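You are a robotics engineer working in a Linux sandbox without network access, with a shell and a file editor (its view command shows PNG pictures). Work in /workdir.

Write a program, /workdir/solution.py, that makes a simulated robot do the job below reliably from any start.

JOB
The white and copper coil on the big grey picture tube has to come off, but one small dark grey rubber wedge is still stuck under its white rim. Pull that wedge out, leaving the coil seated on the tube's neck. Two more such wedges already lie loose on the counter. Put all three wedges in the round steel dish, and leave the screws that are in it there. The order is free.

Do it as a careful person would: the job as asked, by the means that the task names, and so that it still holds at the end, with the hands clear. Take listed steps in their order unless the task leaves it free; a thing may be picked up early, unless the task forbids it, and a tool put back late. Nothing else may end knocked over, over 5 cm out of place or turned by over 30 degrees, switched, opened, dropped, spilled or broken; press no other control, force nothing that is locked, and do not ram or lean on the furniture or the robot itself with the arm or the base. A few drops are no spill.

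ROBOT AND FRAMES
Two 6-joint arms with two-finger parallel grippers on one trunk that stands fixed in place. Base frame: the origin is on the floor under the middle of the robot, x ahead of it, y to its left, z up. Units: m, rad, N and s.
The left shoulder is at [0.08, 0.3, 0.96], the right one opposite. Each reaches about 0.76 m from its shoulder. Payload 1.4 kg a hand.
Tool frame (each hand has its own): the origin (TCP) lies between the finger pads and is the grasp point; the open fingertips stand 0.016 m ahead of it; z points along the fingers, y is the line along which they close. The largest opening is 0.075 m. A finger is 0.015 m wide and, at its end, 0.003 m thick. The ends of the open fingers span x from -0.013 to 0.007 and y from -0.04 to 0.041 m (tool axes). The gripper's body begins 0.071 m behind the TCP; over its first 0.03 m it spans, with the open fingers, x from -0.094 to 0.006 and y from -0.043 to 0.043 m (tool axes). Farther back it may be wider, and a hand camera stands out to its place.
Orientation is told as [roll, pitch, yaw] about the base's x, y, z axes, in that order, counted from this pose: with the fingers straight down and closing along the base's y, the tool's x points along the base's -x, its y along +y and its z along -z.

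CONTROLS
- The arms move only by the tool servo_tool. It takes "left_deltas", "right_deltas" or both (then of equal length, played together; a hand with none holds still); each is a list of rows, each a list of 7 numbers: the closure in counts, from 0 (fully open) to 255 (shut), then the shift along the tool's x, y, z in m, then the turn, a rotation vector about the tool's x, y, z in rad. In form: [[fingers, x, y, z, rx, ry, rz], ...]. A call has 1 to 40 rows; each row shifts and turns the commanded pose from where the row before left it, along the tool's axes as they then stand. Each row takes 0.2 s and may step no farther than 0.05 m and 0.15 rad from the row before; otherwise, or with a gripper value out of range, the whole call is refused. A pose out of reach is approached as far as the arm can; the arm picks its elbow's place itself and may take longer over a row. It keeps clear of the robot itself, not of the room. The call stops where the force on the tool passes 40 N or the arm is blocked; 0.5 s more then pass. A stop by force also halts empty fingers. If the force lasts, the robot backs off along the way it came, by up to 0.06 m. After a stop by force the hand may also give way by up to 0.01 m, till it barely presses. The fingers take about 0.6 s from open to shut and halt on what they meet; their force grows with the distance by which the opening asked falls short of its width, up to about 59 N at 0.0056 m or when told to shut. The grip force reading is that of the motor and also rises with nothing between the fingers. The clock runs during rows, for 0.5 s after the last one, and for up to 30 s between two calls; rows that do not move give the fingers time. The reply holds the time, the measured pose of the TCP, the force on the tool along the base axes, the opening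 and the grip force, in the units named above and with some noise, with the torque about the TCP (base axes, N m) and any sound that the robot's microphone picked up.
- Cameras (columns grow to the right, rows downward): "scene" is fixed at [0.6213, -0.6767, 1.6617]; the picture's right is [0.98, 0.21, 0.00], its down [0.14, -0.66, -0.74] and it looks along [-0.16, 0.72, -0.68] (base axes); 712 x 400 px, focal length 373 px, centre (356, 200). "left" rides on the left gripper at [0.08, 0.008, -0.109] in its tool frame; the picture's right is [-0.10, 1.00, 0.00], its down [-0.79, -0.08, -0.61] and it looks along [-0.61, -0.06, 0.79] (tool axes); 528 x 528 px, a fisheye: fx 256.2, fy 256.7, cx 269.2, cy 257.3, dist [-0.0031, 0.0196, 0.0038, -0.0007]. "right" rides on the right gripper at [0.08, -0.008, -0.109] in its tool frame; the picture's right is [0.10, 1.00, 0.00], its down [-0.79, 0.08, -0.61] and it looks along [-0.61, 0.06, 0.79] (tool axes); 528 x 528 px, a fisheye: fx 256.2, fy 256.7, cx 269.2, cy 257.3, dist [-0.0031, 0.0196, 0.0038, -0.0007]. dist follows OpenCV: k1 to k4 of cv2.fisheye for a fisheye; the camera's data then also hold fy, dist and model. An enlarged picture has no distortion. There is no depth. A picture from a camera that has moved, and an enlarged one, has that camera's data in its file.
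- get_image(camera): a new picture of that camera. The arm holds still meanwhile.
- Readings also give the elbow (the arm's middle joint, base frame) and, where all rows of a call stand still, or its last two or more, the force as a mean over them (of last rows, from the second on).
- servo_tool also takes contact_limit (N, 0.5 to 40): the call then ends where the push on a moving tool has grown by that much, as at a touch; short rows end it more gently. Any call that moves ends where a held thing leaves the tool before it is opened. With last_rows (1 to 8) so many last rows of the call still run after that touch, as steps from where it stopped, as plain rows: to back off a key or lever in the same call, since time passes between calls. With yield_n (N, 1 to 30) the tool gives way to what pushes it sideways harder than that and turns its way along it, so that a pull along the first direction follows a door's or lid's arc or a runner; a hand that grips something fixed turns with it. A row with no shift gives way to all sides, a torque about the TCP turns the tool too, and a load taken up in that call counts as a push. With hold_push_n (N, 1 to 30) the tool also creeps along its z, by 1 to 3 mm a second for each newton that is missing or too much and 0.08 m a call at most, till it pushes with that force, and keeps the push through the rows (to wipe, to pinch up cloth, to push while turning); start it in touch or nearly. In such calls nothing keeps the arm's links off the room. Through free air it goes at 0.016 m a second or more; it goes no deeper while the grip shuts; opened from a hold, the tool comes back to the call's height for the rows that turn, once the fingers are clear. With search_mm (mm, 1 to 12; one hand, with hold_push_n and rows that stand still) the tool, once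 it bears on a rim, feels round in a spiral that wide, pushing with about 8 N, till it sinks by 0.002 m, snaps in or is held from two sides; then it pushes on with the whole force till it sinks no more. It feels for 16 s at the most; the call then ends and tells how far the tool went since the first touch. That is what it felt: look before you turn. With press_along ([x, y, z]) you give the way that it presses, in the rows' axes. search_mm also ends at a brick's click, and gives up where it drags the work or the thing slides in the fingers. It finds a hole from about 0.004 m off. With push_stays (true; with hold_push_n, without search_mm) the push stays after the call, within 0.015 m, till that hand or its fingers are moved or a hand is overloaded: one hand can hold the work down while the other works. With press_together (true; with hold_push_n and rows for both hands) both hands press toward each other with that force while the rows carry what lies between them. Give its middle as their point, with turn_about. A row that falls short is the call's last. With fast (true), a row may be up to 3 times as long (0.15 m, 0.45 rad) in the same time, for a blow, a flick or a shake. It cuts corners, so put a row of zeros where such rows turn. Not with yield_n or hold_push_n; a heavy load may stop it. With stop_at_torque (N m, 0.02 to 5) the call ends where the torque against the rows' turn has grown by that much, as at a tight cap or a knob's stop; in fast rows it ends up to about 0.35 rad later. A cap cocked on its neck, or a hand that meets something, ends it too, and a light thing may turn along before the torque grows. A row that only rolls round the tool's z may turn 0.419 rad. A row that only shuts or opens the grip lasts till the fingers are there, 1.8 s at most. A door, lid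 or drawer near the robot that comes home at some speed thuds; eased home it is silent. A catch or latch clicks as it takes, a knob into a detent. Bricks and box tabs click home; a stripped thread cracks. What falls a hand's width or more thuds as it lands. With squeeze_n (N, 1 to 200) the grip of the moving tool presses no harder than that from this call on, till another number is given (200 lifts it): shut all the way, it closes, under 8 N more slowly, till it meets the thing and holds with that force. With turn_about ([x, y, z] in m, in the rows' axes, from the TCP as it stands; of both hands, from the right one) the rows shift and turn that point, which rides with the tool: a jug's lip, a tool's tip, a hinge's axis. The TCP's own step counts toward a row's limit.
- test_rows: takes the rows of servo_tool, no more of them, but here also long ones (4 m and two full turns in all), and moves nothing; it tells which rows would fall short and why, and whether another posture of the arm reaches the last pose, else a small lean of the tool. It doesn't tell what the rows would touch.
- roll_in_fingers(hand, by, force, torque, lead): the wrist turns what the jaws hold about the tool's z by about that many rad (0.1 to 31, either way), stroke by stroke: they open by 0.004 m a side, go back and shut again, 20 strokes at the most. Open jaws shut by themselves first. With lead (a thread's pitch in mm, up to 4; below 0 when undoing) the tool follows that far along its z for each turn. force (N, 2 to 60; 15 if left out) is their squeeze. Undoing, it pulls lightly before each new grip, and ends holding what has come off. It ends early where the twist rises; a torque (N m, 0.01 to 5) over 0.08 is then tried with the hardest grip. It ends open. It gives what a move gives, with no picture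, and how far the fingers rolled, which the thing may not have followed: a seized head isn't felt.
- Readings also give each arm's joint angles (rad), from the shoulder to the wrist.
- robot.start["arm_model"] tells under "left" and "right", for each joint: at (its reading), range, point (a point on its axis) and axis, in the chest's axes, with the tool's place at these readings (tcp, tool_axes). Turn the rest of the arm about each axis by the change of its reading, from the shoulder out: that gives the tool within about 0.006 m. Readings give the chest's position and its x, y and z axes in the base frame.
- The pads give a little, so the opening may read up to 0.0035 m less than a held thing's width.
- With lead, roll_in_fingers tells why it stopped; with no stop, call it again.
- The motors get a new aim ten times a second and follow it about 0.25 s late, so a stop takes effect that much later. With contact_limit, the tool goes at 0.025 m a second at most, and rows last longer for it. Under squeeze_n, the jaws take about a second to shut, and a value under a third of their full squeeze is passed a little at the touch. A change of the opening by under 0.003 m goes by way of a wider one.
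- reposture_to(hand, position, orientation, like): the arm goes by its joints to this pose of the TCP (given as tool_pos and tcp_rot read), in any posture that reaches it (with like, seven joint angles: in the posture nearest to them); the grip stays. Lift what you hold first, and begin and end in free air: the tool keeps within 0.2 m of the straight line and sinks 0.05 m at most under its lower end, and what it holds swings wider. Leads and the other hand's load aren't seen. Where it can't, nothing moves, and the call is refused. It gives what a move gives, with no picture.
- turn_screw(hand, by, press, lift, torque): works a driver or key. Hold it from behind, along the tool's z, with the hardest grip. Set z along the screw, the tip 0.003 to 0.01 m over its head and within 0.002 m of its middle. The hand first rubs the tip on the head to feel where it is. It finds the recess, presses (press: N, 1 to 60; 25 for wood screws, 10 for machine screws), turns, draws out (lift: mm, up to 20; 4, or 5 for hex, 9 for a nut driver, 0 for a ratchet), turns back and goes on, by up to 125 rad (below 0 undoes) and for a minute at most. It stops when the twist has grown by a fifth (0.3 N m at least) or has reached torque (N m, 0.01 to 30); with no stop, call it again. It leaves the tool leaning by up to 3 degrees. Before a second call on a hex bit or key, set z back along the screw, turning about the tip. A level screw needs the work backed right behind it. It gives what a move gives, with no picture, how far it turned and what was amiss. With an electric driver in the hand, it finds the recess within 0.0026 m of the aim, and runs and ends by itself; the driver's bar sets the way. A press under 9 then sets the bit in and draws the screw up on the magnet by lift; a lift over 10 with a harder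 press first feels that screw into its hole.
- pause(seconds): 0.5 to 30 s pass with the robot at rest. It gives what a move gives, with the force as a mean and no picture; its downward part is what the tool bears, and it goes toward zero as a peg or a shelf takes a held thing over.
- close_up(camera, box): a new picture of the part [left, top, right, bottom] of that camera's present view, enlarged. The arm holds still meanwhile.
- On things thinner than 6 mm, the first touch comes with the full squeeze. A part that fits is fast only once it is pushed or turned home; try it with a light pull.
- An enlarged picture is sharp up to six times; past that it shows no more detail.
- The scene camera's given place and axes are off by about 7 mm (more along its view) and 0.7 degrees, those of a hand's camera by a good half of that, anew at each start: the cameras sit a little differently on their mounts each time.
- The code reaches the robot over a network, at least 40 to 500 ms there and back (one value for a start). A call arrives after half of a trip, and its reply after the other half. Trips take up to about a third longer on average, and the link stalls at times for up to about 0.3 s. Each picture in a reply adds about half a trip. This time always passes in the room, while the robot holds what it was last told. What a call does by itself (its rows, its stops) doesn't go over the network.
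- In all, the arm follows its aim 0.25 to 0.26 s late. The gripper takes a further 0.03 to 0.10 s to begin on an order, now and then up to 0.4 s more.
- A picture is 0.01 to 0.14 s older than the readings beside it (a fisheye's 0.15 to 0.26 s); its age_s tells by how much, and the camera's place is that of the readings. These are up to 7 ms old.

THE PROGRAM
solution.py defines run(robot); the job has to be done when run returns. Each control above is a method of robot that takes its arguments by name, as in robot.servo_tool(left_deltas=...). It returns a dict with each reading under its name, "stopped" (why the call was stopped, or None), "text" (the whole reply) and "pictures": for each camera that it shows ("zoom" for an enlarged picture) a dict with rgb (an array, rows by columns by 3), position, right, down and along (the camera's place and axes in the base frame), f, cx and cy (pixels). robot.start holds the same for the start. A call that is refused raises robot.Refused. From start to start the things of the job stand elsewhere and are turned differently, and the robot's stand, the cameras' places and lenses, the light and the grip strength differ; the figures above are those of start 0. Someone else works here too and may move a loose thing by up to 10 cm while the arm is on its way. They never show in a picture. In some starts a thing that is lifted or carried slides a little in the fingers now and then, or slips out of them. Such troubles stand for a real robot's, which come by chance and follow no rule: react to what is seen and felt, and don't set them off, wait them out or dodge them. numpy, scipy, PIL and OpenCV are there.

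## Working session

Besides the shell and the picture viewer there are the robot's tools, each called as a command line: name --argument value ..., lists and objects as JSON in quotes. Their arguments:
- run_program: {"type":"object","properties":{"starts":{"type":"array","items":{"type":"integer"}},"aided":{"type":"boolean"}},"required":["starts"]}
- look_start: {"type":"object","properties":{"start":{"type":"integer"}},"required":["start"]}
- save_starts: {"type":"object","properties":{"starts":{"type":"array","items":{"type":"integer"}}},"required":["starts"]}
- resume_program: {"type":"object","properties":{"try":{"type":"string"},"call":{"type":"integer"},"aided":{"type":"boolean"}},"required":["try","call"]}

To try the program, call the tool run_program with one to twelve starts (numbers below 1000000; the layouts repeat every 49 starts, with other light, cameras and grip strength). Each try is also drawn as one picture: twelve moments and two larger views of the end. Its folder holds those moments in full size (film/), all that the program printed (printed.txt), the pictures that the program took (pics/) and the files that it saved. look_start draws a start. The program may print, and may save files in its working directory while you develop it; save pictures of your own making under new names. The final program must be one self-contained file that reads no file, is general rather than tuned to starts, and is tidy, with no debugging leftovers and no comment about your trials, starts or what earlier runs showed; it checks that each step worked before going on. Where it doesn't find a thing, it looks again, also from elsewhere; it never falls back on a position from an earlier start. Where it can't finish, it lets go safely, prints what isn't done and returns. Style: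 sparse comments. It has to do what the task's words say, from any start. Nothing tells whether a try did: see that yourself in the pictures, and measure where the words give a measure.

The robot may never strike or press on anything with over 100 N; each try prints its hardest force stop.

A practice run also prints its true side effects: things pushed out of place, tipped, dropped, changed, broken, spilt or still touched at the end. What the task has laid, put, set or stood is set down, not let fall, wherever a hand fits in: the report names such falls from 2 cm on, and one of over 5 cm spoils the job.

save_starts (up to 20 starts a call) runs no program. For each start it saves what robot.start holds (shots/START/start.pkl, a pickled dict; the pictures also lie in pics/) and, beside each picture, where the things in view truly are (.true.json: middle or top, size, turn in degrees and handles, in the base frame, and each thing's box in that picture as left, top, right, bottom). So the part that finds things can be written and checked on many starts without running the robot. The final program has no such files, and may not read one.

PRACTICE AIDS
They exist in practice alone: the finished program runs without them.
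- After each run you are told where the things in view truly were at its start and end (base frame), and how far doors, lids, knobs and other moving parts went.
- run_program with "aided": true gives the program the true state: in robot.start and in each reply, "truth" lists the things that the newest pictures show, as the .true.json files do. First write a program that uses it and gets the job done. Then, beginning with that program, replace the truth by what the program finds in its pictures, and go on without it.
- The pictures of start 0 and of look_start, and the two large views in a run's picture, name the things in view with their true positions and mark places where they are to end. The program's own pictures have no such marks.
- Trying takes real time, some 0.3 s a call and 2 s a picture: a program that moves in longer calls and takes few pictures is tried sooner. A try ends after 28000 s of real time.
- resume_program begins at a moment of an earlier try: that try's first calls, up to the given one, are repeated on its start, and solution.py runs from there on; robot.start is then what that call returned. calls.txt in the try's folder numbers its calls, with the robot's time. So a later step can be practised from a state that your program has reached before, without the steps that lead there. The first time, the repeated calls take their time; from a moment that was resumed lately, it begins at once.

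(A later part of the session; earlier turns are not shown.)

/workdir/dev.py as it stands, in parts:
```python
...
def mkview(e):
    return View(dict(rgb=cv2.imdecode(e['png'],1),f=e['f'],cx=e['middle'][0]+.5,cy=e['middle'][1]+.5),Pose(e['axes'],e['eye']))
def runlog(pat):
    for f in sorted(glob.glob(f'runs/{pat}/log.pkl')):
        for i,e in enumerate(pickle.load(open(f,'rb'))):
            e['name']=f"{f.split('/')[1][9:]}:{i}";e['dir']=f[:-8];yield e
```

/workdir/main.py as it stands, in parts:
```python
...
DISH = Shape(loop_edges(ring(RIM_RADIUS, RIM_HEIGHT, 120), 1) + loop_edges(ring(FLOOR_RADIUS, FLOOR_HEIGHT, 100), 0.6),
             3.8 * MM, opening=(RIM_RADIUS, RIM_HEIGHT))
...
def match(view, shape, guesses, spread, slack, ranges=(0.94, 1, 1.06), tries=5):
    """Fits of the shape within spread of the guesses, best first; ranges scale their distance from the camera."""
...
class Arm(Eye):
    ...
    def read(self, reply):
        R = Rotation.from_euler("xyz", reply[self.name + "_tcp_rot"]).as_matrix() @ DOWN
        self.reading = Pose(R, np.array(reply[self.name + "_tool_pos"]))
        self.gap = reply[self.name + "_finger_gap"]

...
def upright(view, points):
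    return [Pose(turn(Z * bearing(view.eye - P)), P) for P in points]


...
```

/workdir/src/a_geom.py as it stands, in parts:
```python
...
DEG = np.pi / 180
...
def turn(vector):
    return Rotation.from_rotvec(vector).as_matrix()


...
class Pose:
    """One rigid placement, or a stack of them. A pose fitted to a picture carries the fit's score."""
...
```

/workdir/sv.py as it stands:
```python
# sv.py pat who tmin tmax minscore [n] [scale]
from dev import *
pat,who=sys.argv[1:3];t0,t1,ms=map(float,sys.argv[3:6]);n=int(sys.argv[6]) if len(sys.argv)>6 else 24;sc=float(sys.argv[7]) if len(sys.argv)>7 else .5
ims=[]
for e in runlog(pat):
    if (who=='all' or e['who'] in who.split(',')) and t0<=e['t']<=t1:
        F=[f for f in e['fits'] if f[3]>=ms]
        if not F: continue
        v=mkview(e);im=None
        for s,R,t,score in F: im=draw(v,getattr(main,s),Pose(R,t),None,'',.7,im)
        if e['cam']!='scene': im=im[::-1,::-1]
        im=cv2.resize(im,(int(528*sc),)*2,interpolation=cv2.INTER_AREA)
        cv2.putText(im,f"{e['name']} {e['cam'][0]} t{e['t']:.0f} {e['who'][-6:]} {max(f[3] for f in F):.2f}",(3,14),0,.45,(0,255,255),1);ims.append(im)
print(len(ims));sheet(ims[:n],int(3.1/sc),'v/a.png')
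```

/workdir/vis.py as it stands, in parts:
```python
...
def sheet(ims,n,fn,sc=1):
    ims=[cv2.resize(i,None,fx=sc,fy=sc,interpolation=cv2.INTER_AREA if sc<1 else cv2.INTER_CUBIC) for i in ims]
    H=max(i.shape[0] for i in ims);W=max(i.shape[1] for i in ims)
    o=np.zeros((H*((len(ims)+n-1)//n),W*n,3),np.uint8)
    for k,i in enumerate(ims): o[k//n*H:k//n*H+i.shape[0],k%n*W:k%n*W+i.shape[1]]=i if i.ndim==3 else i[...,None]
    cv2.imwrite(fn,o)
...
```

View /workdir/v/a.png

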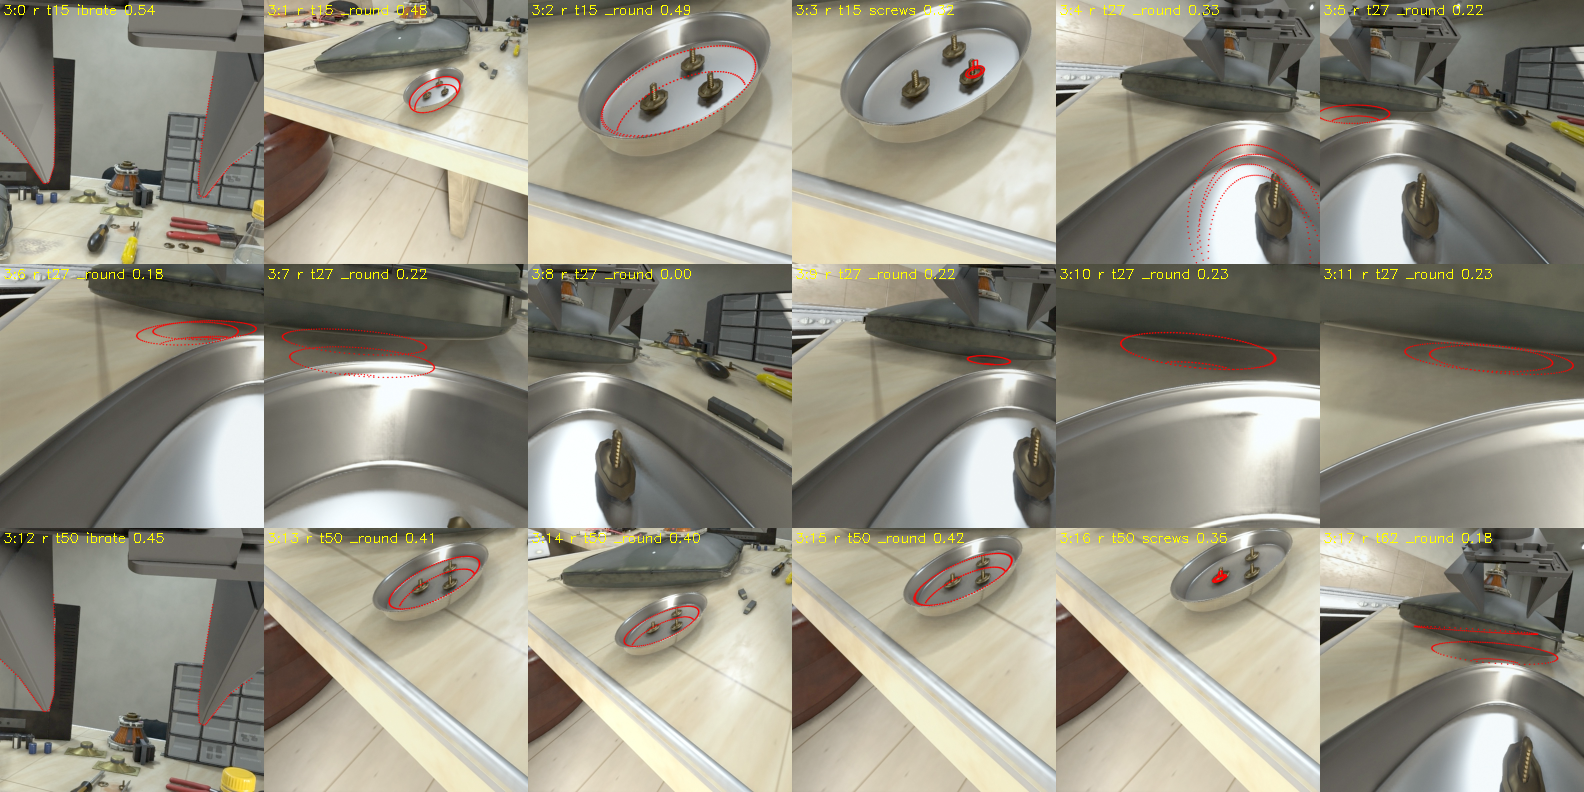

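```bash
cd /workdir && cat > s11.py <<'E'
from dev import *
L=list(runlog('018_start3'))
for i in (1,2,13,14):
    e=L[i];v=mkview(e);s,R,t,sc=e['fits'][-1]
    print(i,t,sc)
    for k in np.arange(.76,1.1,.03):
        g=[Pose(turn((i * X + j * Y)  * DEG) @ upright(v,[t])[0].R, t) for i, j in product((-3, 0, 3), repeat=2)]
        f=match(v,DISH,g,.05,(3,3,.01),(k,))[0];print('  ',round(k,2),f.t,(np.cross(Z,f.R@Z)/DEG).round(1),round(f.score,2))
E
python s11.py; grep -B12 -A3 TROUBLE runs/018_start1/trace.txt | cut -c1-200;  grep -B8 -A1 TROUBLE runs/018_start[46]/trace.txt -h | cut -c1-200
```

```text
1 [0.5773 0.0564 0.8471] 0.48075399018058396
   0.76 [ 0.5071 -0.0162  0.9432] [ 2.7  2.7 -0. ] 0.42
   0.79 [0.5265 0.0058 0.9292] [ 0.9 -3.9  0. ] 0.64
   0.82 [0.5267 0.0061 0.9289] [ 1. -4.  0.] 0.64
   0.85 [0.5272 0.0065 0.9286] [ 1.1 -4.2  0. ] 0.65
   0.88 [0.5273 0.0066 0.9285] [ 1.1 -4.1  0. ] 0.65
   0.91 [0.5364 0.0145 0.921 ] [ 2.9 -4.6  0. ] 0.58
   0.94 [0.5757 0.0549 0.8485] [ 1.2 -3.9  0. ] 0.47
   0.97 [0.5778 0.0567 0.8468] [ 1.4 -4.4  0. ] 0.49
   1.0 [0.5877 0.0656 0.843 ] [-3.2  1.   0. ] 0.49
   1.03 [0.5892 0.0673 0.8414] [-3.  1.  0.] 0.49
   1.06 [0.5803 0.0601 0.8443] [-5.4  3.9  0. ] 0.51
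   1.09 [0.5936 0.0692 0.8325] [-5.5  2.5  0. ] 0.5
2 [0.5834 0.0636 0.8411] 0.4850673273028904
   0.76 [ 0.5223 -0.0007  0.9334] [ 0.7 -3.2  0. ] 0.58
   0.79 [0.5266 0.005  0.9291] [ 0.3 -4.2  0. ] 0.64
   0.82 [0.5267 0.0052 0.9289] [ 0.3 -4.2  0. ] 0.64
   0.85 [0.5269 0.0053 0.9288] [ 0.3 -4.3  0. ] 0.64
   0.88 [0.5402 0.0207 0.9138] [ 2.3 -4.2  0. ] 0.52
   0.91 [0.5725 0.0489 0.8529] [ 0.5 -4.2  0. ] 0.45
   0.94 [0.5746 0.0522 0.8497] [ 1.1 -4.   0. ] 0.46
   0.97 [0.5774 0.0555 0.8468] [ 1.6 -4.4  0. ] 0.47
   1.0 [0.5849 0.0652 0.8398] [-4.2  3.4  0. ] 0.47
   1.03 [0.5857 0.0659 0.8391] [-4.1  3.4  0. ] 0.48
   1.06 [0.5862 0.0664 0.8386] [-4.   3.4  0. ] 0.47
   1.09 [0.5876 0.0679 0.8372] [-3.9  3.3  0. ] 0.46
13 [0.5981 0.1002 0.8877] 0.4084760609992838
   0.76 [0.5452 0.0072 0.9717] [ 3.5 -7.8  0. ] 0.58
   0.79 [0.5472 0.0173 0.9636] [ 3.7 -6.   0. ] 0.56
   0.82 [0.5473 0.0175 0.9635] [ 3.8 -6.   0. ] 0.55
   0.85 [0.5584 0.0315 0.9538] [ 4.3 -6.4  0. ] 0.39
   0.88 [0.5672 0.0407 0.9255] [-6.9 -4.6  0. ] 0.43
   0.91 [0.5751 0.0748 0.9029] [-4.3 -0.1  0. ] 0.42
   0.94 [0.5814 0.0838 0.8965] [-4.1 -1.3  0. ] 0.43
   0.97 [0.5867 0.0934 0.8905] [-3.4 -1.9  0. ] 0.4
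   1.0 [0.599  0.1023 0.8864] [-2.3 -5.7  0. ] 0.41
   1.03 [0.601  0.1071 0.8836] [-2.2 -6.2  0. ] 0.4
   1.06 [0.609  0.1163 0.8777] [-0.7 -3.9  0. ] 0.36
   1.09 [0.6202 0.132  0.867 ] [ 0.2 -4.4  0. ] 0.36
14 [0.5877 0.0951 0.8891] 0.3993620402380387
   0.76 [ 0.5347 -0.0048  0.9766] [ 1.7 -4.2  0. ] 0.4
   0.79 [0.5435 0.0088 0.9679] [ 3.5 -4.6  0. ] 0.51
   0.82 [0.5476 0.0186 0.9629] [ 3.8 -6.   0. ] 0.55
   0.85 [0.5478 0.0191 0.9627] [ 3.9 -6.   0. ] 0.55
   0.88 [0.557  0.0319 0.952 ] [ 3.6 -6.2  0. ] 0.43
   0.91 [0.5599 0.0585 0.9176] [-3.5  1.7  0. ] 0.37
   0.94 [0.5744 0.0754 0.903 ] [-4.2  0.   0. ] 0.39
   0.97 [0.5787 0.0807 0.8986] [-4.4 -0.8  0. ] 0.42
   1.0 [0.5865 0.0925 0.8905] [-4.  -1.8  0. ] 0.42
   1.03 [0.6006 0.1067 0.884 ] [-2.2 -6.   0. ] 0.42
   1.06 [0.5994 0.1105 0.8777] [-0.3 -1.7  0. ] 0.4
   1.09 [0.6098 0.1259 0.867 ] [-2.8 -3.9  0. ] 0.35
119.0      play right pad [ 0.657 -0.126  0.945] [56. 48. -8.] lag [-1.  2. -6.] F [-6.6, -1.4, -0.8] gap 42.9
119.0      see_again 0.61 offset [-5. -5.  4.] pad-w [11.  1. 41.]
122.5      play right pad [ 0.657 -0.124  0.912] [56. 47. -7.] lag [ -1.   2. -16.] F [-2.9, -1.8, 2.5] gap 42.9
122.5      see_again 0.63 offset [-8. -3.  6.] pad-w [ 5. -2.  8.]
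124.5      play right pad [ 0.658 -0.125  0.933] [56. 47. -8.] lag [-1.  1.  2.] F [-11.7, -1.3, -2.5] gap 42.9
124.5      see_again 0.60 offset [-4. -0.  1.] pad-w [ 1.  5. 22.]
127.4      play right pad [ 0.661 -0.121  0.909] [57. 48. -8.] lag [ -4.  -3. -16.] F [6.2, 0.9, 4.4] gap 42.9
127.4      see_again 0.54 offset [-13. -12.   7.] pad-w [15. -1.  9.]
129.5      play right pad [ 0.659 -0.12   0.927] [56. 49. -9.] lag [1. 2. 4.] F [-9.3, -3.3, -1.7] gap 42.9
129.5      see_again 0.59 offset [-8. -4.  5.] pad-w [-8.  4. 17.]
132.3      play right pad [ 0.664 -0.112  0.913] [56. 48. -8.] lag [ -4.  -4. -24.] F [3.6, 0.2, 5.4] gap 43.1
132.3      see_again 0.61 offset [-7. -2.  6.] pad-w [-10.   4.   8.]
132.3      TROUBLE touch_down the hand did not come down where it should
133.8  play right pad [ 0.667 -0.111  0.915] [56. 48. -8.] lag [ -7.  -2. -25.] F [0.1, -0.5, 4.3] gap 52.1
136.4  play right pad [ 0.668 -0.112  0.962] [ 56.  52. -11.] lag [-1.  0.  8.] F [5.1, 0.8, 0.8] gap 52.1
137.4  play left pad [0.39  0.248 1.211] [-8. 48.  0.] lag [-2.  0.  1.] F [0.5, -0.9, 0.6] gap 75.0
169.4    dark_spots -> [[ 0.64  -0.267  0.906] [ 0.555 -0.497  0.906] [ 0.413 -0.44   0.906] [ 0.415 -0.315  0.906] [ 0.685 -0.427  0.906] [ 0.673 -0.562  0.906]]
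169.4    see_wedges -> [<[ 0.63  -0.266  0.907] [0. 0. 0.] 0.58>]
169.4  fetch  <[ 0.63  -0.266  0.907] [0. 0. 0.] 0.58>
169.4    plan_grasp right -> plan(right cost 0.0 pad [ 0.634 -0.266  0.907] [ 0. 32. -0.] open 43 room 37.9 el 0.58 None)
179.7    play right pad [ 0.634 -0.263  0.969] [ 1. 35.  0.] lag [ 0. -3. -7.] F [0.2, 0.7, 0.8] gap 43.2
179.7    see_again 0.57 offset [-5.  8. -3.] pad-w [ 4.  6. 65.]
179.7    touch_down  right <[ 0.629 -0.266  0.916] [-180.   32. -180.] 0.00>  0.004
182.1      play right pad [ 0.634 -0.263  0.938] [ 1. 32. -0.] lag [ 0. -3. -2.] F [1.7, 1.1, 0.4] gap 43.2
182.1      TROUBLE see_again the wedge is no longer where it was seen
183.5  play right pad [ 0.634 -0.263  0.938] [ 1. 32. -0.] lag [ 0. -3. -2.] F [-2.0, -0.6, -0.4] gap 51.9
--
171.3    dark_spots -> [[ 0.68  -0.247  0.906] [ 0.718 -0.485  0.906] [ 0.515 -0.505  0.906] [ 0.583 -0.49   0.906] [ 0.815 -0.262  0.906] [ 0.388 -0.362  0.906]]
171.3    see_wedges -> [<[ 0.676 -0.242  0.906] [-35.  -0.   0.] 0.54>]
171.3  fetch  <[ 0.676 -0.242  0.906] [-35.  -0.   0.] 0.54>
171.3    plan_grasp right -> plan(right cost 0.6 pad [ 0.679 -0.244  0.907] [-30.  41.   2.] open 43 room 21.2 el 0.41 None)
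181.9    play right pad [ 0.677 -0.245  0.968] [-29.  44.   5.] lag [ 2.  1. -6.] F [-7.1, -2.3, -1.6] gap 42.8
181.9    see_again 0.57 offset [10. -2. -9.] pad-w [-2.  0. 62.]
181.9    touch_down  right <[ 0.673 -0.24   0.916] [148.  41. 177.] 0.00>  0.004
184.3      play right pad [ 0.679 -0.244  0.946] [-30.  43.   4.] lag [-0. -0. -9.] F [0.9, 0.8, 1.5] gap 42.8
184.3      TROUBLE see_again the wedge is no longer where it was seen
185.8  play right pad [ 0.679 -0.244  0.946] [-30.  43.   4.] lag [ 0. -0. -8.] F [-3.5, -0.8, 0.4] gap 51.7
--
215.8    play right pad [ 0.711 -0.198  0.97 ] [-13.  50.   9.] lag [ 0.  2. -6.] F [-8.7, -1.5, -1.6] gap 42.8
215.8    see_again 0.60 offset [  5.  -7. -10.] pad-w [ 3. -1. 63.]
215.8    touch_down  right <[ 0.703 -0.195  0.917] [160.  45. 170.] 0.00>  0.004
218.0      play right pad [ 0.71  -0.198  0.936] [-13.  47.   7.] lag [1. 2. 3.] F [2.4, 0.6, 0.9] gap 42.8
218.0      see_again 0.54 offset [  5.  -6. -10.] pad-w [ 1. -1. 29.]
220.8      play right pad [ 0.713 -0.196  0.911] [-13.  47.   7.] lag [ -0.   1. -14.] F [-6.0, -2.0, 1.0] gap 42.8
220.8      see_again 0.45 offset [ 4. -4. -8.] pad-w [3. 2. 6.]
222.2    play right pad [ 0.713 -0.194  0.913] [-13.  47.   7.] lag [ -1.   1. -14.] F [-3.8, -1.7, 2.4] gap 17.4
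224.2    TROUBLE play the wedge is not in the fingers
225.6  play right pad [ 0.712 -0.195  0.945] [-13.  48.   8.] lag [1. 1. 3.] F [-4.8, -1.0, -1.6] gap 9.8
```

```bash
cd /workdir && cat > st.py <<'E'
import sys,glob,re
for f in sorted(glob.glob(f'runs/{sys.argv[1]}/trace.txt')):
    L=open(f).read().split('\n');print(f[5:-10])
    for i,l in enumerate(L):
        if 'plan_grasp' in l: pg=l
        if 'see_again' in l and 'pad-w' in l and i+1<len(L) and 'gap' in L[i+1] and 'play' in L[i+1] and float(L[i+1].split('gap')[1])<float(L[i-1].split('gap')[1])-5:
            print('  ',L[i-1].strip().replace('      ',' '),'|',l.split('see_again')[1],'| gap',L[i+1].split('gap')[1])
E
python st.py '01[78]*'; python sv.py 018_start1 see_again 112 134 0 18 .75
```

```text
017_start0
   79.5 play left pad [0.647 0.215 1.046] [12. 50. -0.] lag [ -0.  -0. -12.] F [4.0, -1.6, 5.5] gap 43.1 |  0.45 offset [  8.  -1. -10.] pad-w [10.  3. -1.] | gap  18.0
   153.0 play right pad [ 0.646 -0.099  0.911] [ 74.  48. -11.] lag [ -2.   1. -12.] F [6.3, 0.3, 4.0] gap 42.9 |  0.59 offset [ 4. -0. -1.] pad-w [ 5. -3.  4.] | gap  17.3
   218.3 play right pad [ 0.653 -0.306  0.907] [18. 36. -0.] lag [  1.  -1. -12.] F [7.1, 0.3, 6.6] gap 43.1 |  0.64 offset [3. 1. 1.] pad-w [ 6. -1.  2.] | gap  17.3
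017_start2
   64.7 play left pad [0.604 0.217 1.047] [13. 47. -1.] lag [ -3.  -2. -12.] F [4.3, -0.2, 6.4] gap 43.1 |  0.47 offset [14.  2. -4.] pad-w [ 8.  0. -1.] | gap  17.5
   165.4 play right pad [ 0.487 -0.273  0.905] [-5. 33.  0.] lag [ -2.   0. -11.] F [1.5, 0.1, 6.0] gap 43.2 |  0.65 offset [ 8.  1. -5.] pad-w [ 1. -1. -1.] | gap  17.7
   231.9 play right pad [ 0.645 -0.197  0.907] [30. 35.  0.] lag [  1.  -2. -13.] F [3.1, -0.4, 4.8] gap 66.0 |  0.54 offset [ 6.  3. -3.] pad-w [1. 1. 2.] | gap  41.4
017_start22
   75.8 play left pad [0.69  0.172 1.046] [12. 64. -0.] lag [ -1.   1. -12.] F [6.3, -3.5, 6.7] gap 43.2 |  0.37 offset [-3.  4.  0.] pad-w [13.  3.  1.] | gap  17.9
   193.3 play right pad [ 0.69  -0.262  0.906] [ 4. 45. -0.] lag [ -3.  -2. -12.] F [5.2, 1.0, 4.5] gap 65.8 |  0.51 offset [-0. 13.  1.] pad-w [-0.  5.  0.] | gap  40.9
   253.7 play right pad [ 0.577 -0.221  0.907] [65. 33. -1.] lag [ -3.   2. -12.] F [0.3, -0.3, 2.6] gap 42.7 |  0.56 offset [-7.  9.  0.] pad-w [1. 5. 0.] | gap  17.7
017_start5
   73.1 play left pad [0.691 0.264 1.046] [14. 57. -0.] lag [ -1.   1. -11.] F [-7.4, 1.4, -3.2] gap 43.1 |  0.41 offset [ 0. -5. -2.] pad-w [14.  0.  3.] | gap  17.8
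   187.2 play right pad [ 0.658 -0.252  0.908] [ 6. 35.  0.] lag [  1.  -1. -14.] F [4.3, 0.7, 3.3] gap 66.1 |  0.49 offset [-4. -1. -3.] pad-w [-1. -1.  2.] | gap  41.0
   246.5 play right pad [ 0.689 -0.206  0.908] [30. 44. -0.] lag [ -2.  -1. -13.] F [5.8, 1.1, 4.9] gap 65.7 |  0.57 offset [ 2.  0. -5.] pad-w [0. 4. 1.] | gap  40.7
018_start1
   65.5 play left pad [0.644 0.265 1.048] [12. 51. -0.] lag [  0.  -0. -13.] F [-10.2, -0.2, -3.4] gap 42.8 |  0.49 offset [-4. -6.  8.] pad-w [ 5. -1.  0.] | gap  18.0
   214.4 play right pad [ 0.666 -0.11   0.911] [ 56.  48. -12.] lag [  1.  -6. -13.] F [5.6, 0.5, 5.5] gap 42.7 |  0.54 offset [10. 14.  3.] pad-w [ 6. -3.  6.] | gap  18.7
   324.8 play right pad [ 0.625 -0.09   0.908] [46. 43.  0.] lag [ -1.  -5. -13.] F [3.5, 2.0, 5.0] gap 66.1 |  0.63 offset [7. 9. 1.] pad-w [-0.  3.  2.] | gap  41.7
018_start132
   68.1 play left pad [0.599 0.22  1.048] [14. 46. -0.] lag [  1.  -2. -13.] F [1.8, 0.0, 5.5] gap 42.9 |  0.56 offset [ 1. -1. 10.] pad-w [ 7.  0. -0.] | gap  18.1
   129.2 play right pad [ 0.635 -0.215  0.906] [13. 32.  0.] lag [  1.  -1. -12.] F [4.2, 0.2, 4.9] gap 66.0 |  0.55 offset [ 5.  4. -2.] pad-w [ 0. -0.  0.] | gap  41.2
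   188.3 play right pad [ 0.648 -0.32   0.906] [ 7. 33. -0.] lag [ -1.  -2. -11.] F [6.5, -0.5, 6.2] gap 43.0 |  0.60 offset [ 6.  7. -2.] pad-w [5. 1. 1.] | gap  17.4
018_start16
   67.5 play left pad [0.64  0.269 1.049] [11. 51. -0.] lag [ -0.   2. -13.] F [2.9, -0.4, 4.6] gap 42.9 |  0.46 offset [-9. -1.  9.] pad-w [6. 1. 1.] | gap  17.7
   127.7 play right pad [ 0.646 -0.049  0.911] [21. 49.  9.] lag [ -2.   2. -13.] F [1.1, -0.1, 3.1] gap 42.8 |  0.60 offset [-12.   5.  11.] pad-w [11. -1.  5.] | gap  17.6
   184.2 play right pad [ 0.644 -0.131  0.908] [-9. 45.  1.] lag [ -1.   2. -13.] F [-2.3, -1.0, 1.9] gap 43.1 |  0.63 offset [-14.   4.   9.] pad-w [3. 1. 2.] | gap  17.8
018_start20
   67.8 play left pad [0.7   0.262 1.046] [13. 56. -0.] lag [ -2.   2. -11.] F [5.8, -1.5, 6.3] gap 43.0 |  0.32 offset [ 10.  -1. -14.] pad-w [ 8. -0.  1.] | gap  18.0
   129.4 play right pad [ 0.706 -0.14   0.908] [ 6. 47.  6.] lag [ -2.  -1. -12.] F [1.3, 1.4, 3.9] gap 43.0 |  0.55 offset [ 0. -0. -9.] pad-w [1. 0. 5.] | gap  17.4
   199.3 play right pad [ 0.716 -0.21   0.911] [ 51.  48. -13.] lag [ -2.   2. -13.] F [1.8, -0.4, 3.9] gap 42.8 |  0.54 offset [ 4.  1. -9.] pad-w [4. 2. 6.] | gap  17.3
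018_start27
   67.9 play left pad [0.641 0.169 1.046] [14. 55. -0.] lag [ -0.  -3. -10.] F [1.5, -0.8, 3.3] gap 42.9 |  0.45 offset [-2.  2. -4.] pad-w [ 9.  0. -0.] | gap  18.0
   128.3 play right pad [ 0.597 -0.229  0.904] [-34.  27.  -0.] lag [  2.  -1. -10.] F [5.9, 1.9, 5.3] gap 42.8 |  0.65 offset [ 1.  4. -8.] pad-w [ 5. -1. -1.] | gap  17.5
   187.7 play right pad [ 0.585 -0.346  0.911] [-92.  29.  10.] lag [  1.  -1. -13.] F [3.5, -0.3, 4.4] gap 43.1 |  0.61 offset [ 4.  9. -3.] pad-w [6. 0. 6.] | gap  18.4
018_start3
018_start4
   69.8 play left pad [0.69  0.218 1.043] [13. 62. -0.] lag [ 0.  1. -8.] F [7.1, -2.4, 5.0] gap 43.0 |  0.31 offset [ -6.   4. -11.] pad-w [10.  2.  1.] | gap  18.0
   135.3 play right pad [ 0.699 -0.1    0.907] [24. 50.  0.] lag [ -5.  -0. -12.] F [11.9, 2.4, 3.2] gap 42.8 |  0.57 offset [-5.  2. -6.] pad-w [ 0. -2.  2.] | gap  17.3
   214.3 play right pad [ 0.704 -0.291  0.907] [-6. 45.  0.] lag [ -3.   2. -12.] F [-2.4, -0.4, 1.2] gap 42.8 |  0.37 offset [-5.  3. -5.] pad-w [ 5. -1.  2.] | gap  17.4
018_start6
   67.8 play left pad [0.65  0.217 1.047] [15. 57. -0.] lag [ -0.  -1. -11.] F [2.5, -1.2, 4.1] gap 43.3 |  0.36 offset [-3. -2. 15.] pad-w [ 5. -0.  0.] | gap  18.0
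   131.4 play right pad [ 0.687 -0.111  0.9  ] [31. 44.  0.] lag [ 2. -1. -6.] F [-1.2, 0.0, 2.4] gap 66.2 |  0.55 offset [ 18.  -0. -11.] pad-w [-2.  0. -0.] | gap  41.0
   220.8 play right pad [ 0.713 -0.196  0.911] [-13.  47.   7.] lag [ -0.   1. -14.] F [-6.0, -2.0, 1.0] gap 42.8 |  0.45 offset [ 4. -4. -8.] pad-w [3. 2. 6.] | gap  17.4
   260.6 play right pad [ 0.724 -0.193  0.911] [-10.  47.  10.] lag [ -0.  -2. -13.] F [5.8, 0.9, 4.7] gap 42.9 |  0.53 offset [ 9.  1. -9.] pad-w [2. 3. 6.] | gap  17.5
7
```

View /workdir/v/a.png

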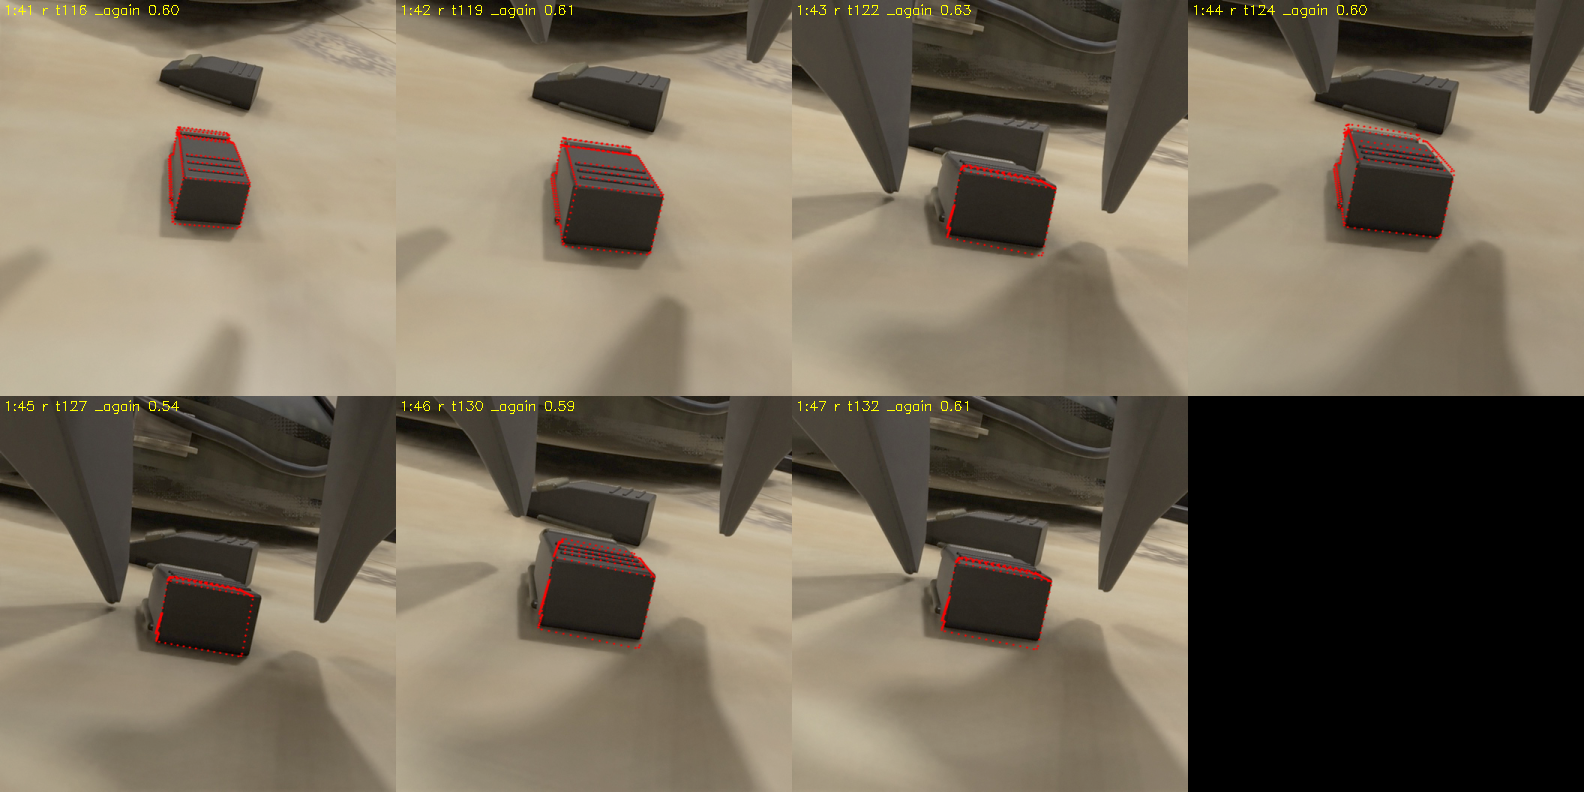

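```bash
cd /workdir && grep -E "MUG|BOTTLE|find_tube|plan_|anchor" runs/018_start20/trace.txt | cut -c1-170; awk '$1>175 && $1<222' runs/018_start20/trace.txt | grep play | cut -c1-150; ls runs/018_start20/film
```

```text
 14.0    anchor right 0.66 twist [-2.   2.3  0. ] offset [ 0.  0. -8.]
 20.9      anchor right 0.66 twist [-2.9  1.8 -0.3] offset [  4.  -7. -10.]
 30.4    anchor right 0.66 twist [-2.   2.2  1.4] offset [ 6. -3. -8.]
 30.4    anchor left 0.62 twist [-3.8  4.1  1.6] offset [  3.  -1. -12.]
 37.7      anchor left 0.57 twist [-2.   5.6  2.1] offset [  3.  10. -12.]
 47.7    anchor left 0.60 twist [-3.4  4.2 -0.1] offset [  8.   1. -14.]
 47.7    find_tube -> <[0.773 0.281 0.9  ] [114.   0.   0.] 0.71>
 47.7    see_round right MUG -> <[ 0.577 -0.398  0.911] [159.  -0.  -0.] 0.62>
 47.7    see_round right MUG -> <[ 0.839 -0.449  0.852] [164.  -4.   1.] 0.39>
 47.7    see_round right BOTTLE -> <[ 0.714 -0.408  0.899] [164.   3.  -0.] 0.48>
 47.7    see_round right BOTTLE -> <[ 0.596 -0.042  0.797] [-146.   -0.   -3.] 0.18>
 47.7    see_round left MUG -> <[0.845 0.317 0.944] [-175.    3.   -3.] 0.19>
 47.7    see_round left MUG -> <[0.825 0.449 0.879] [-162.    3.    7.] 0.18>
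 47.7    see_round left BOTTLE -> <[0.568 0.405 0.922] [-156.    6.   -1.] 0.25>
 47.7    see_round left BOTTLE -> <[0.618 0.433 0.878] [-156.    7.   -2.] 0.22>
 47.7    anchor left 0.61 twist [-3.4  4.2 -0.1] offset [  8.   1. -14.]
 47.7    plan_grasp left -> plan(left cost 2.7 pad [0.699 0.263 1.047] [13. 55. -0.] open 43 room 20.5 el 0.40 None)
 76.0    plan_placing left -> plan(left cost 2.5 pad [0.577 0.029 0.923] [-4. 33.  3.] open 27 room 6.9 el 0.36 None)
 83.2    anchor left 0.60 twist [-1.5  4.4 -0.6] offset [  7.  10. -13.]
 83.2    plan_placing left -> plan(left cost 2.8 pad [0.579 0.029 0.922] [-7. 34.  5.] open 27 room 6.4 el 0.38 None)
 87.0    anchor left 0.57 twist [-1.6  4.4 -0.6] offset [  7.  10. -14.]
 99.8      anchor left 0.56 twist [-2.1  6.  -0.7] offset [  3.  11. -15.]
109.6    anchor right 0.65 twist [-2.1  2.2  1.4] offset [ 5. -4. -8.]
109.6    plan_grasp right -> plan(right cost 1.4 pad [ 0.705 -0.14   0.907] [ 7. 45.  2.] open 43 room 10.6 el 0.36 None)
120.8    plan_grasp right -> plan(right cost 2.3 pad [ 0.704 -0.141  0.909] [ 6. 46.  6.] open 43 room 9.2 el 0.34 None)
132.9    plan_placing right -> plan(right cost 1.7 pad [ 0.609 -0.029  0.926] [48. 41. -2.] open 26 room 7.8 el 0.62 None)
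140.8    anchor right 0.59 twist [-3.8  0.9  1.5] offset [ 3. -3. -8.]
153.3      anchor right 0.63 twist [-3.4  1.6  1.4] offset [  3.  -6. -11.]
162.5    anchor right 0.64 twist [-2.2  2.8  1.3] offset [ 7. -3. -5.]
162.5    plan_grasp right -> plan(right cost 5.1 pad [ 0.715 -0.208  0.911] [ 52.  47. -11.] open 43 room 11.1 el 0.35 None)
162.5    plan_grasp right -> plan(right cost 6.3 pad [ 0.716 -0.204  0.907] [-11.  46.   1.] open 66 room 9.2 el 0.32 None)
177.8    plan_grasp right -> plan(right cost 5.8 pad [ 0.715 -0.209  0.911] [ 51.  47. -12.] open 43 room 10.7 el 0.35 None)
177.8    plan_grasp right -> plan(right cost 7.2 pad [ 0.716 -0.204  0.907] [-10.  46.   1.] open 66 room 8.0 el 0.30 None)
202.8    plan_placing right -> plan(right cost 3.4 pad [ 0.543 -0.039  0.931] [70. 33. -2.] open 26 room 6.6 el 0.73 None)
210.5    anchor right 0.53 twist [-1.9  2.1  0.4] offset [ 4. -6. -7.]
225.0      anchor right 0.64 twist [-3.4  1.6  0.4] offset [  3.  -6. -10.]
177.8    play right pad [ 0.715 -0.207  0.97 ] [ 51.  50. -14.] lag [ 1. -1. -5.] F [-7.8, 0.6, -2.7] gap 42.8
182.3    play right pad [ 0.714 -0.206  0.971] [ 51.  51. -15.] lag [ 1. -2. -5.] F [0.7, 1.0, 0.1] gap 42.8
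184.5      play right pad [ 0.716 -0.208  0.948] [ 51.  49. -14.] lag [-1. -1. -7.] F [-1.3, -0.7, -0.1] gap 42.8
187.8      play right pad [ 0.716 -0.209  0.911] [ 51.  48. -13.] lag [ -1.  -0. -12.] F [-9.6, -0.3, -0.5] gap 42.8
190.7      play right pad [ 0.71  -0.214  0.933] [ 51.  47. -12.] lag [-2. -2.  9.] F [9.5, 0.5, 1.5] gap 42.8
193.5      play right pad [ 0.706 -0.219  0.911] [ 51.  48. -13.] lag [  0.   2. -11.] F [-6.9, 0.3, 0.8] gap 42.8
196.2      play right pad [ 0.714 -0.211  0.945] [ 51.  48. -13.] lag [-0.  2. -4.] F [-4.4, -0.3, -0.6] gap 42.8
199.3      play right pad [ 0.716 -0.21   0.911] [ 51.  48. -13.] lag [ -2.   2. -13.] F [1.8, -0.4, 3.9] gap 42.8
200.8    play right pad [ 0.721 -0.208  0.917] [ 51.  49. -14.] lag [ -5.   2. -18.] F [-1.9, -0.9, 1.3] gap 17.3
202.8    play right pad [ 0.723 -0.21   0.953] [ 50.  51. -15.] lag [-2.  2. -0.] F [12.8, 1.1, 2.4] gap 17.3
209.0    play right pad [ 0.544 -0.04   1.008] [70. 36. -4.] lag [-0.  2.  8.] F [-3.6, -1.8, -2.9] gap 17.3
210.5    play right pad [ 0.543 -0.041  0.989] [70. 33. -2.] lag [-0.  2. -3.] F [-13.0, -6.4, -5.2] gap 17.3
213.1      play right pad [ 0.544 -0.042  0.951] [70. 32. -1.] lag [-0.  3.  9.] F [10.3, 3.6, 2.7] gap 17.3
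215.6      play right pad [ 0.545 -0.04   0.935] [70. 34. -3.] lag [ -2.   3. -17.] F [4.2, 1.6, 5.6] gap 17.3
217.4    play right pad [ 0.546 -0.041  0.938] [70. 34. -3.] lag [ -2.   4. -17.] F [3.1, 1.2, 2.0] gap 26.4
220.4    play right pad [ 0.546 -0.042  0.998] [70. 35. -4.] lag [-0.  1. -5.] F [-7.6, -3.2, -3.5] gap 26.4
00_0s.png
01_14s.png
02_38s.png
03_53s.png
04_68s.png
05_83s.png
06_110s.png
07_129s.png
08_147s.png
09_177s.png
10_211s.png
11_235s.png
```

View /workdir/runs/018_start20/film.png

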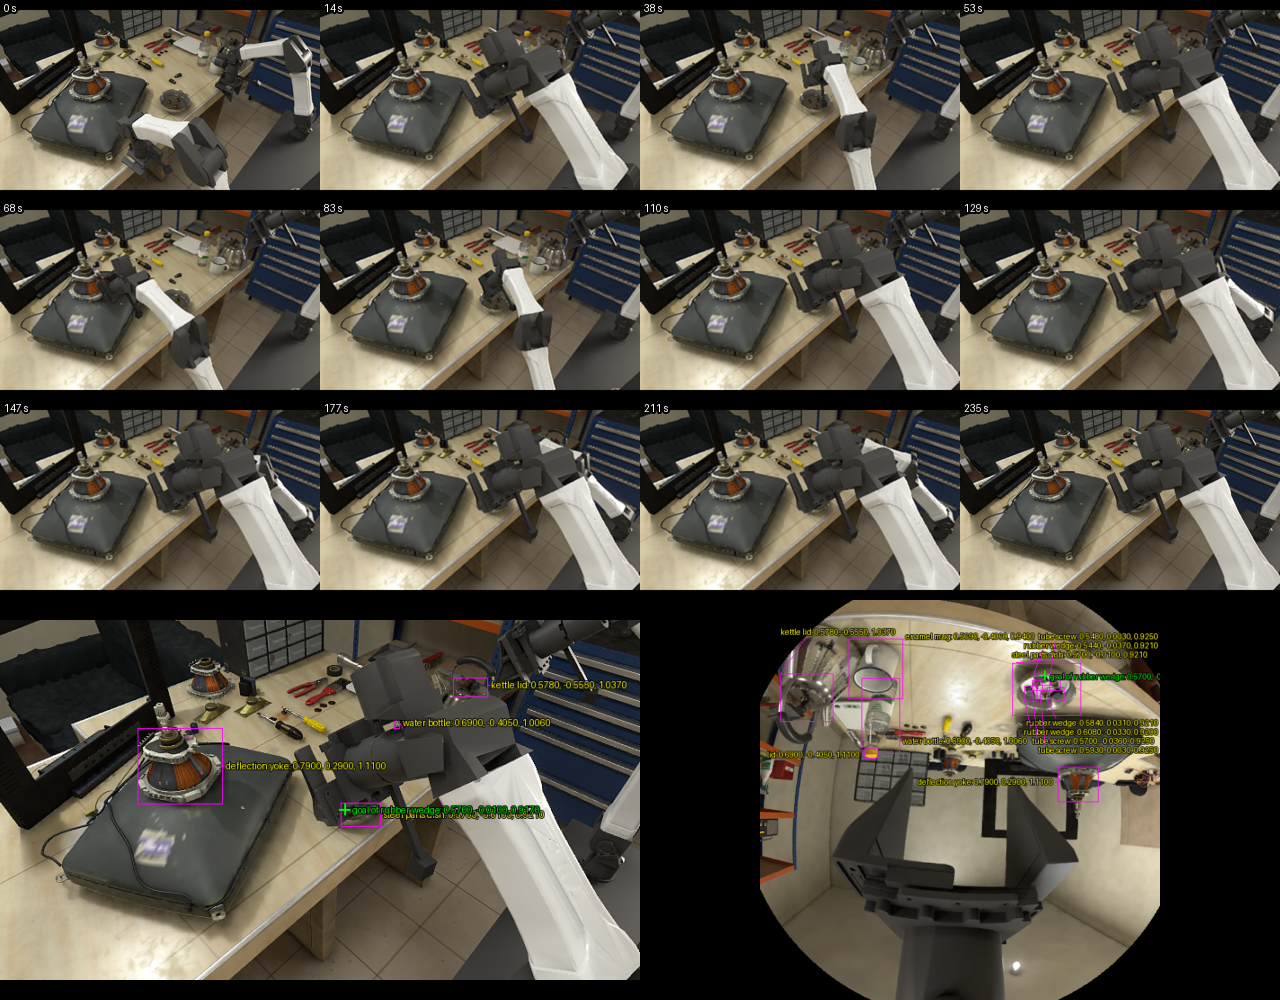

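```bash
cd /workdir && python -c "
from vis import *
ims=[]
for n,(x,y) in (('11_235s',(.66,.68)),('04_68s',(.5,.55)),('00_0s',(.5,.8))):
    im=cv2.imread(f'runs/018_start20/film/{n}.png');h,w=im.shape[:2];print(w,h)
    ims.append(cv2.getRectSubPix(im,(w//4,w//4),(x*w,y*h)))
sheet(ims,3,'v/a.png',500/(w//4))
"
```

```text
640 400
640 400
640 400
```

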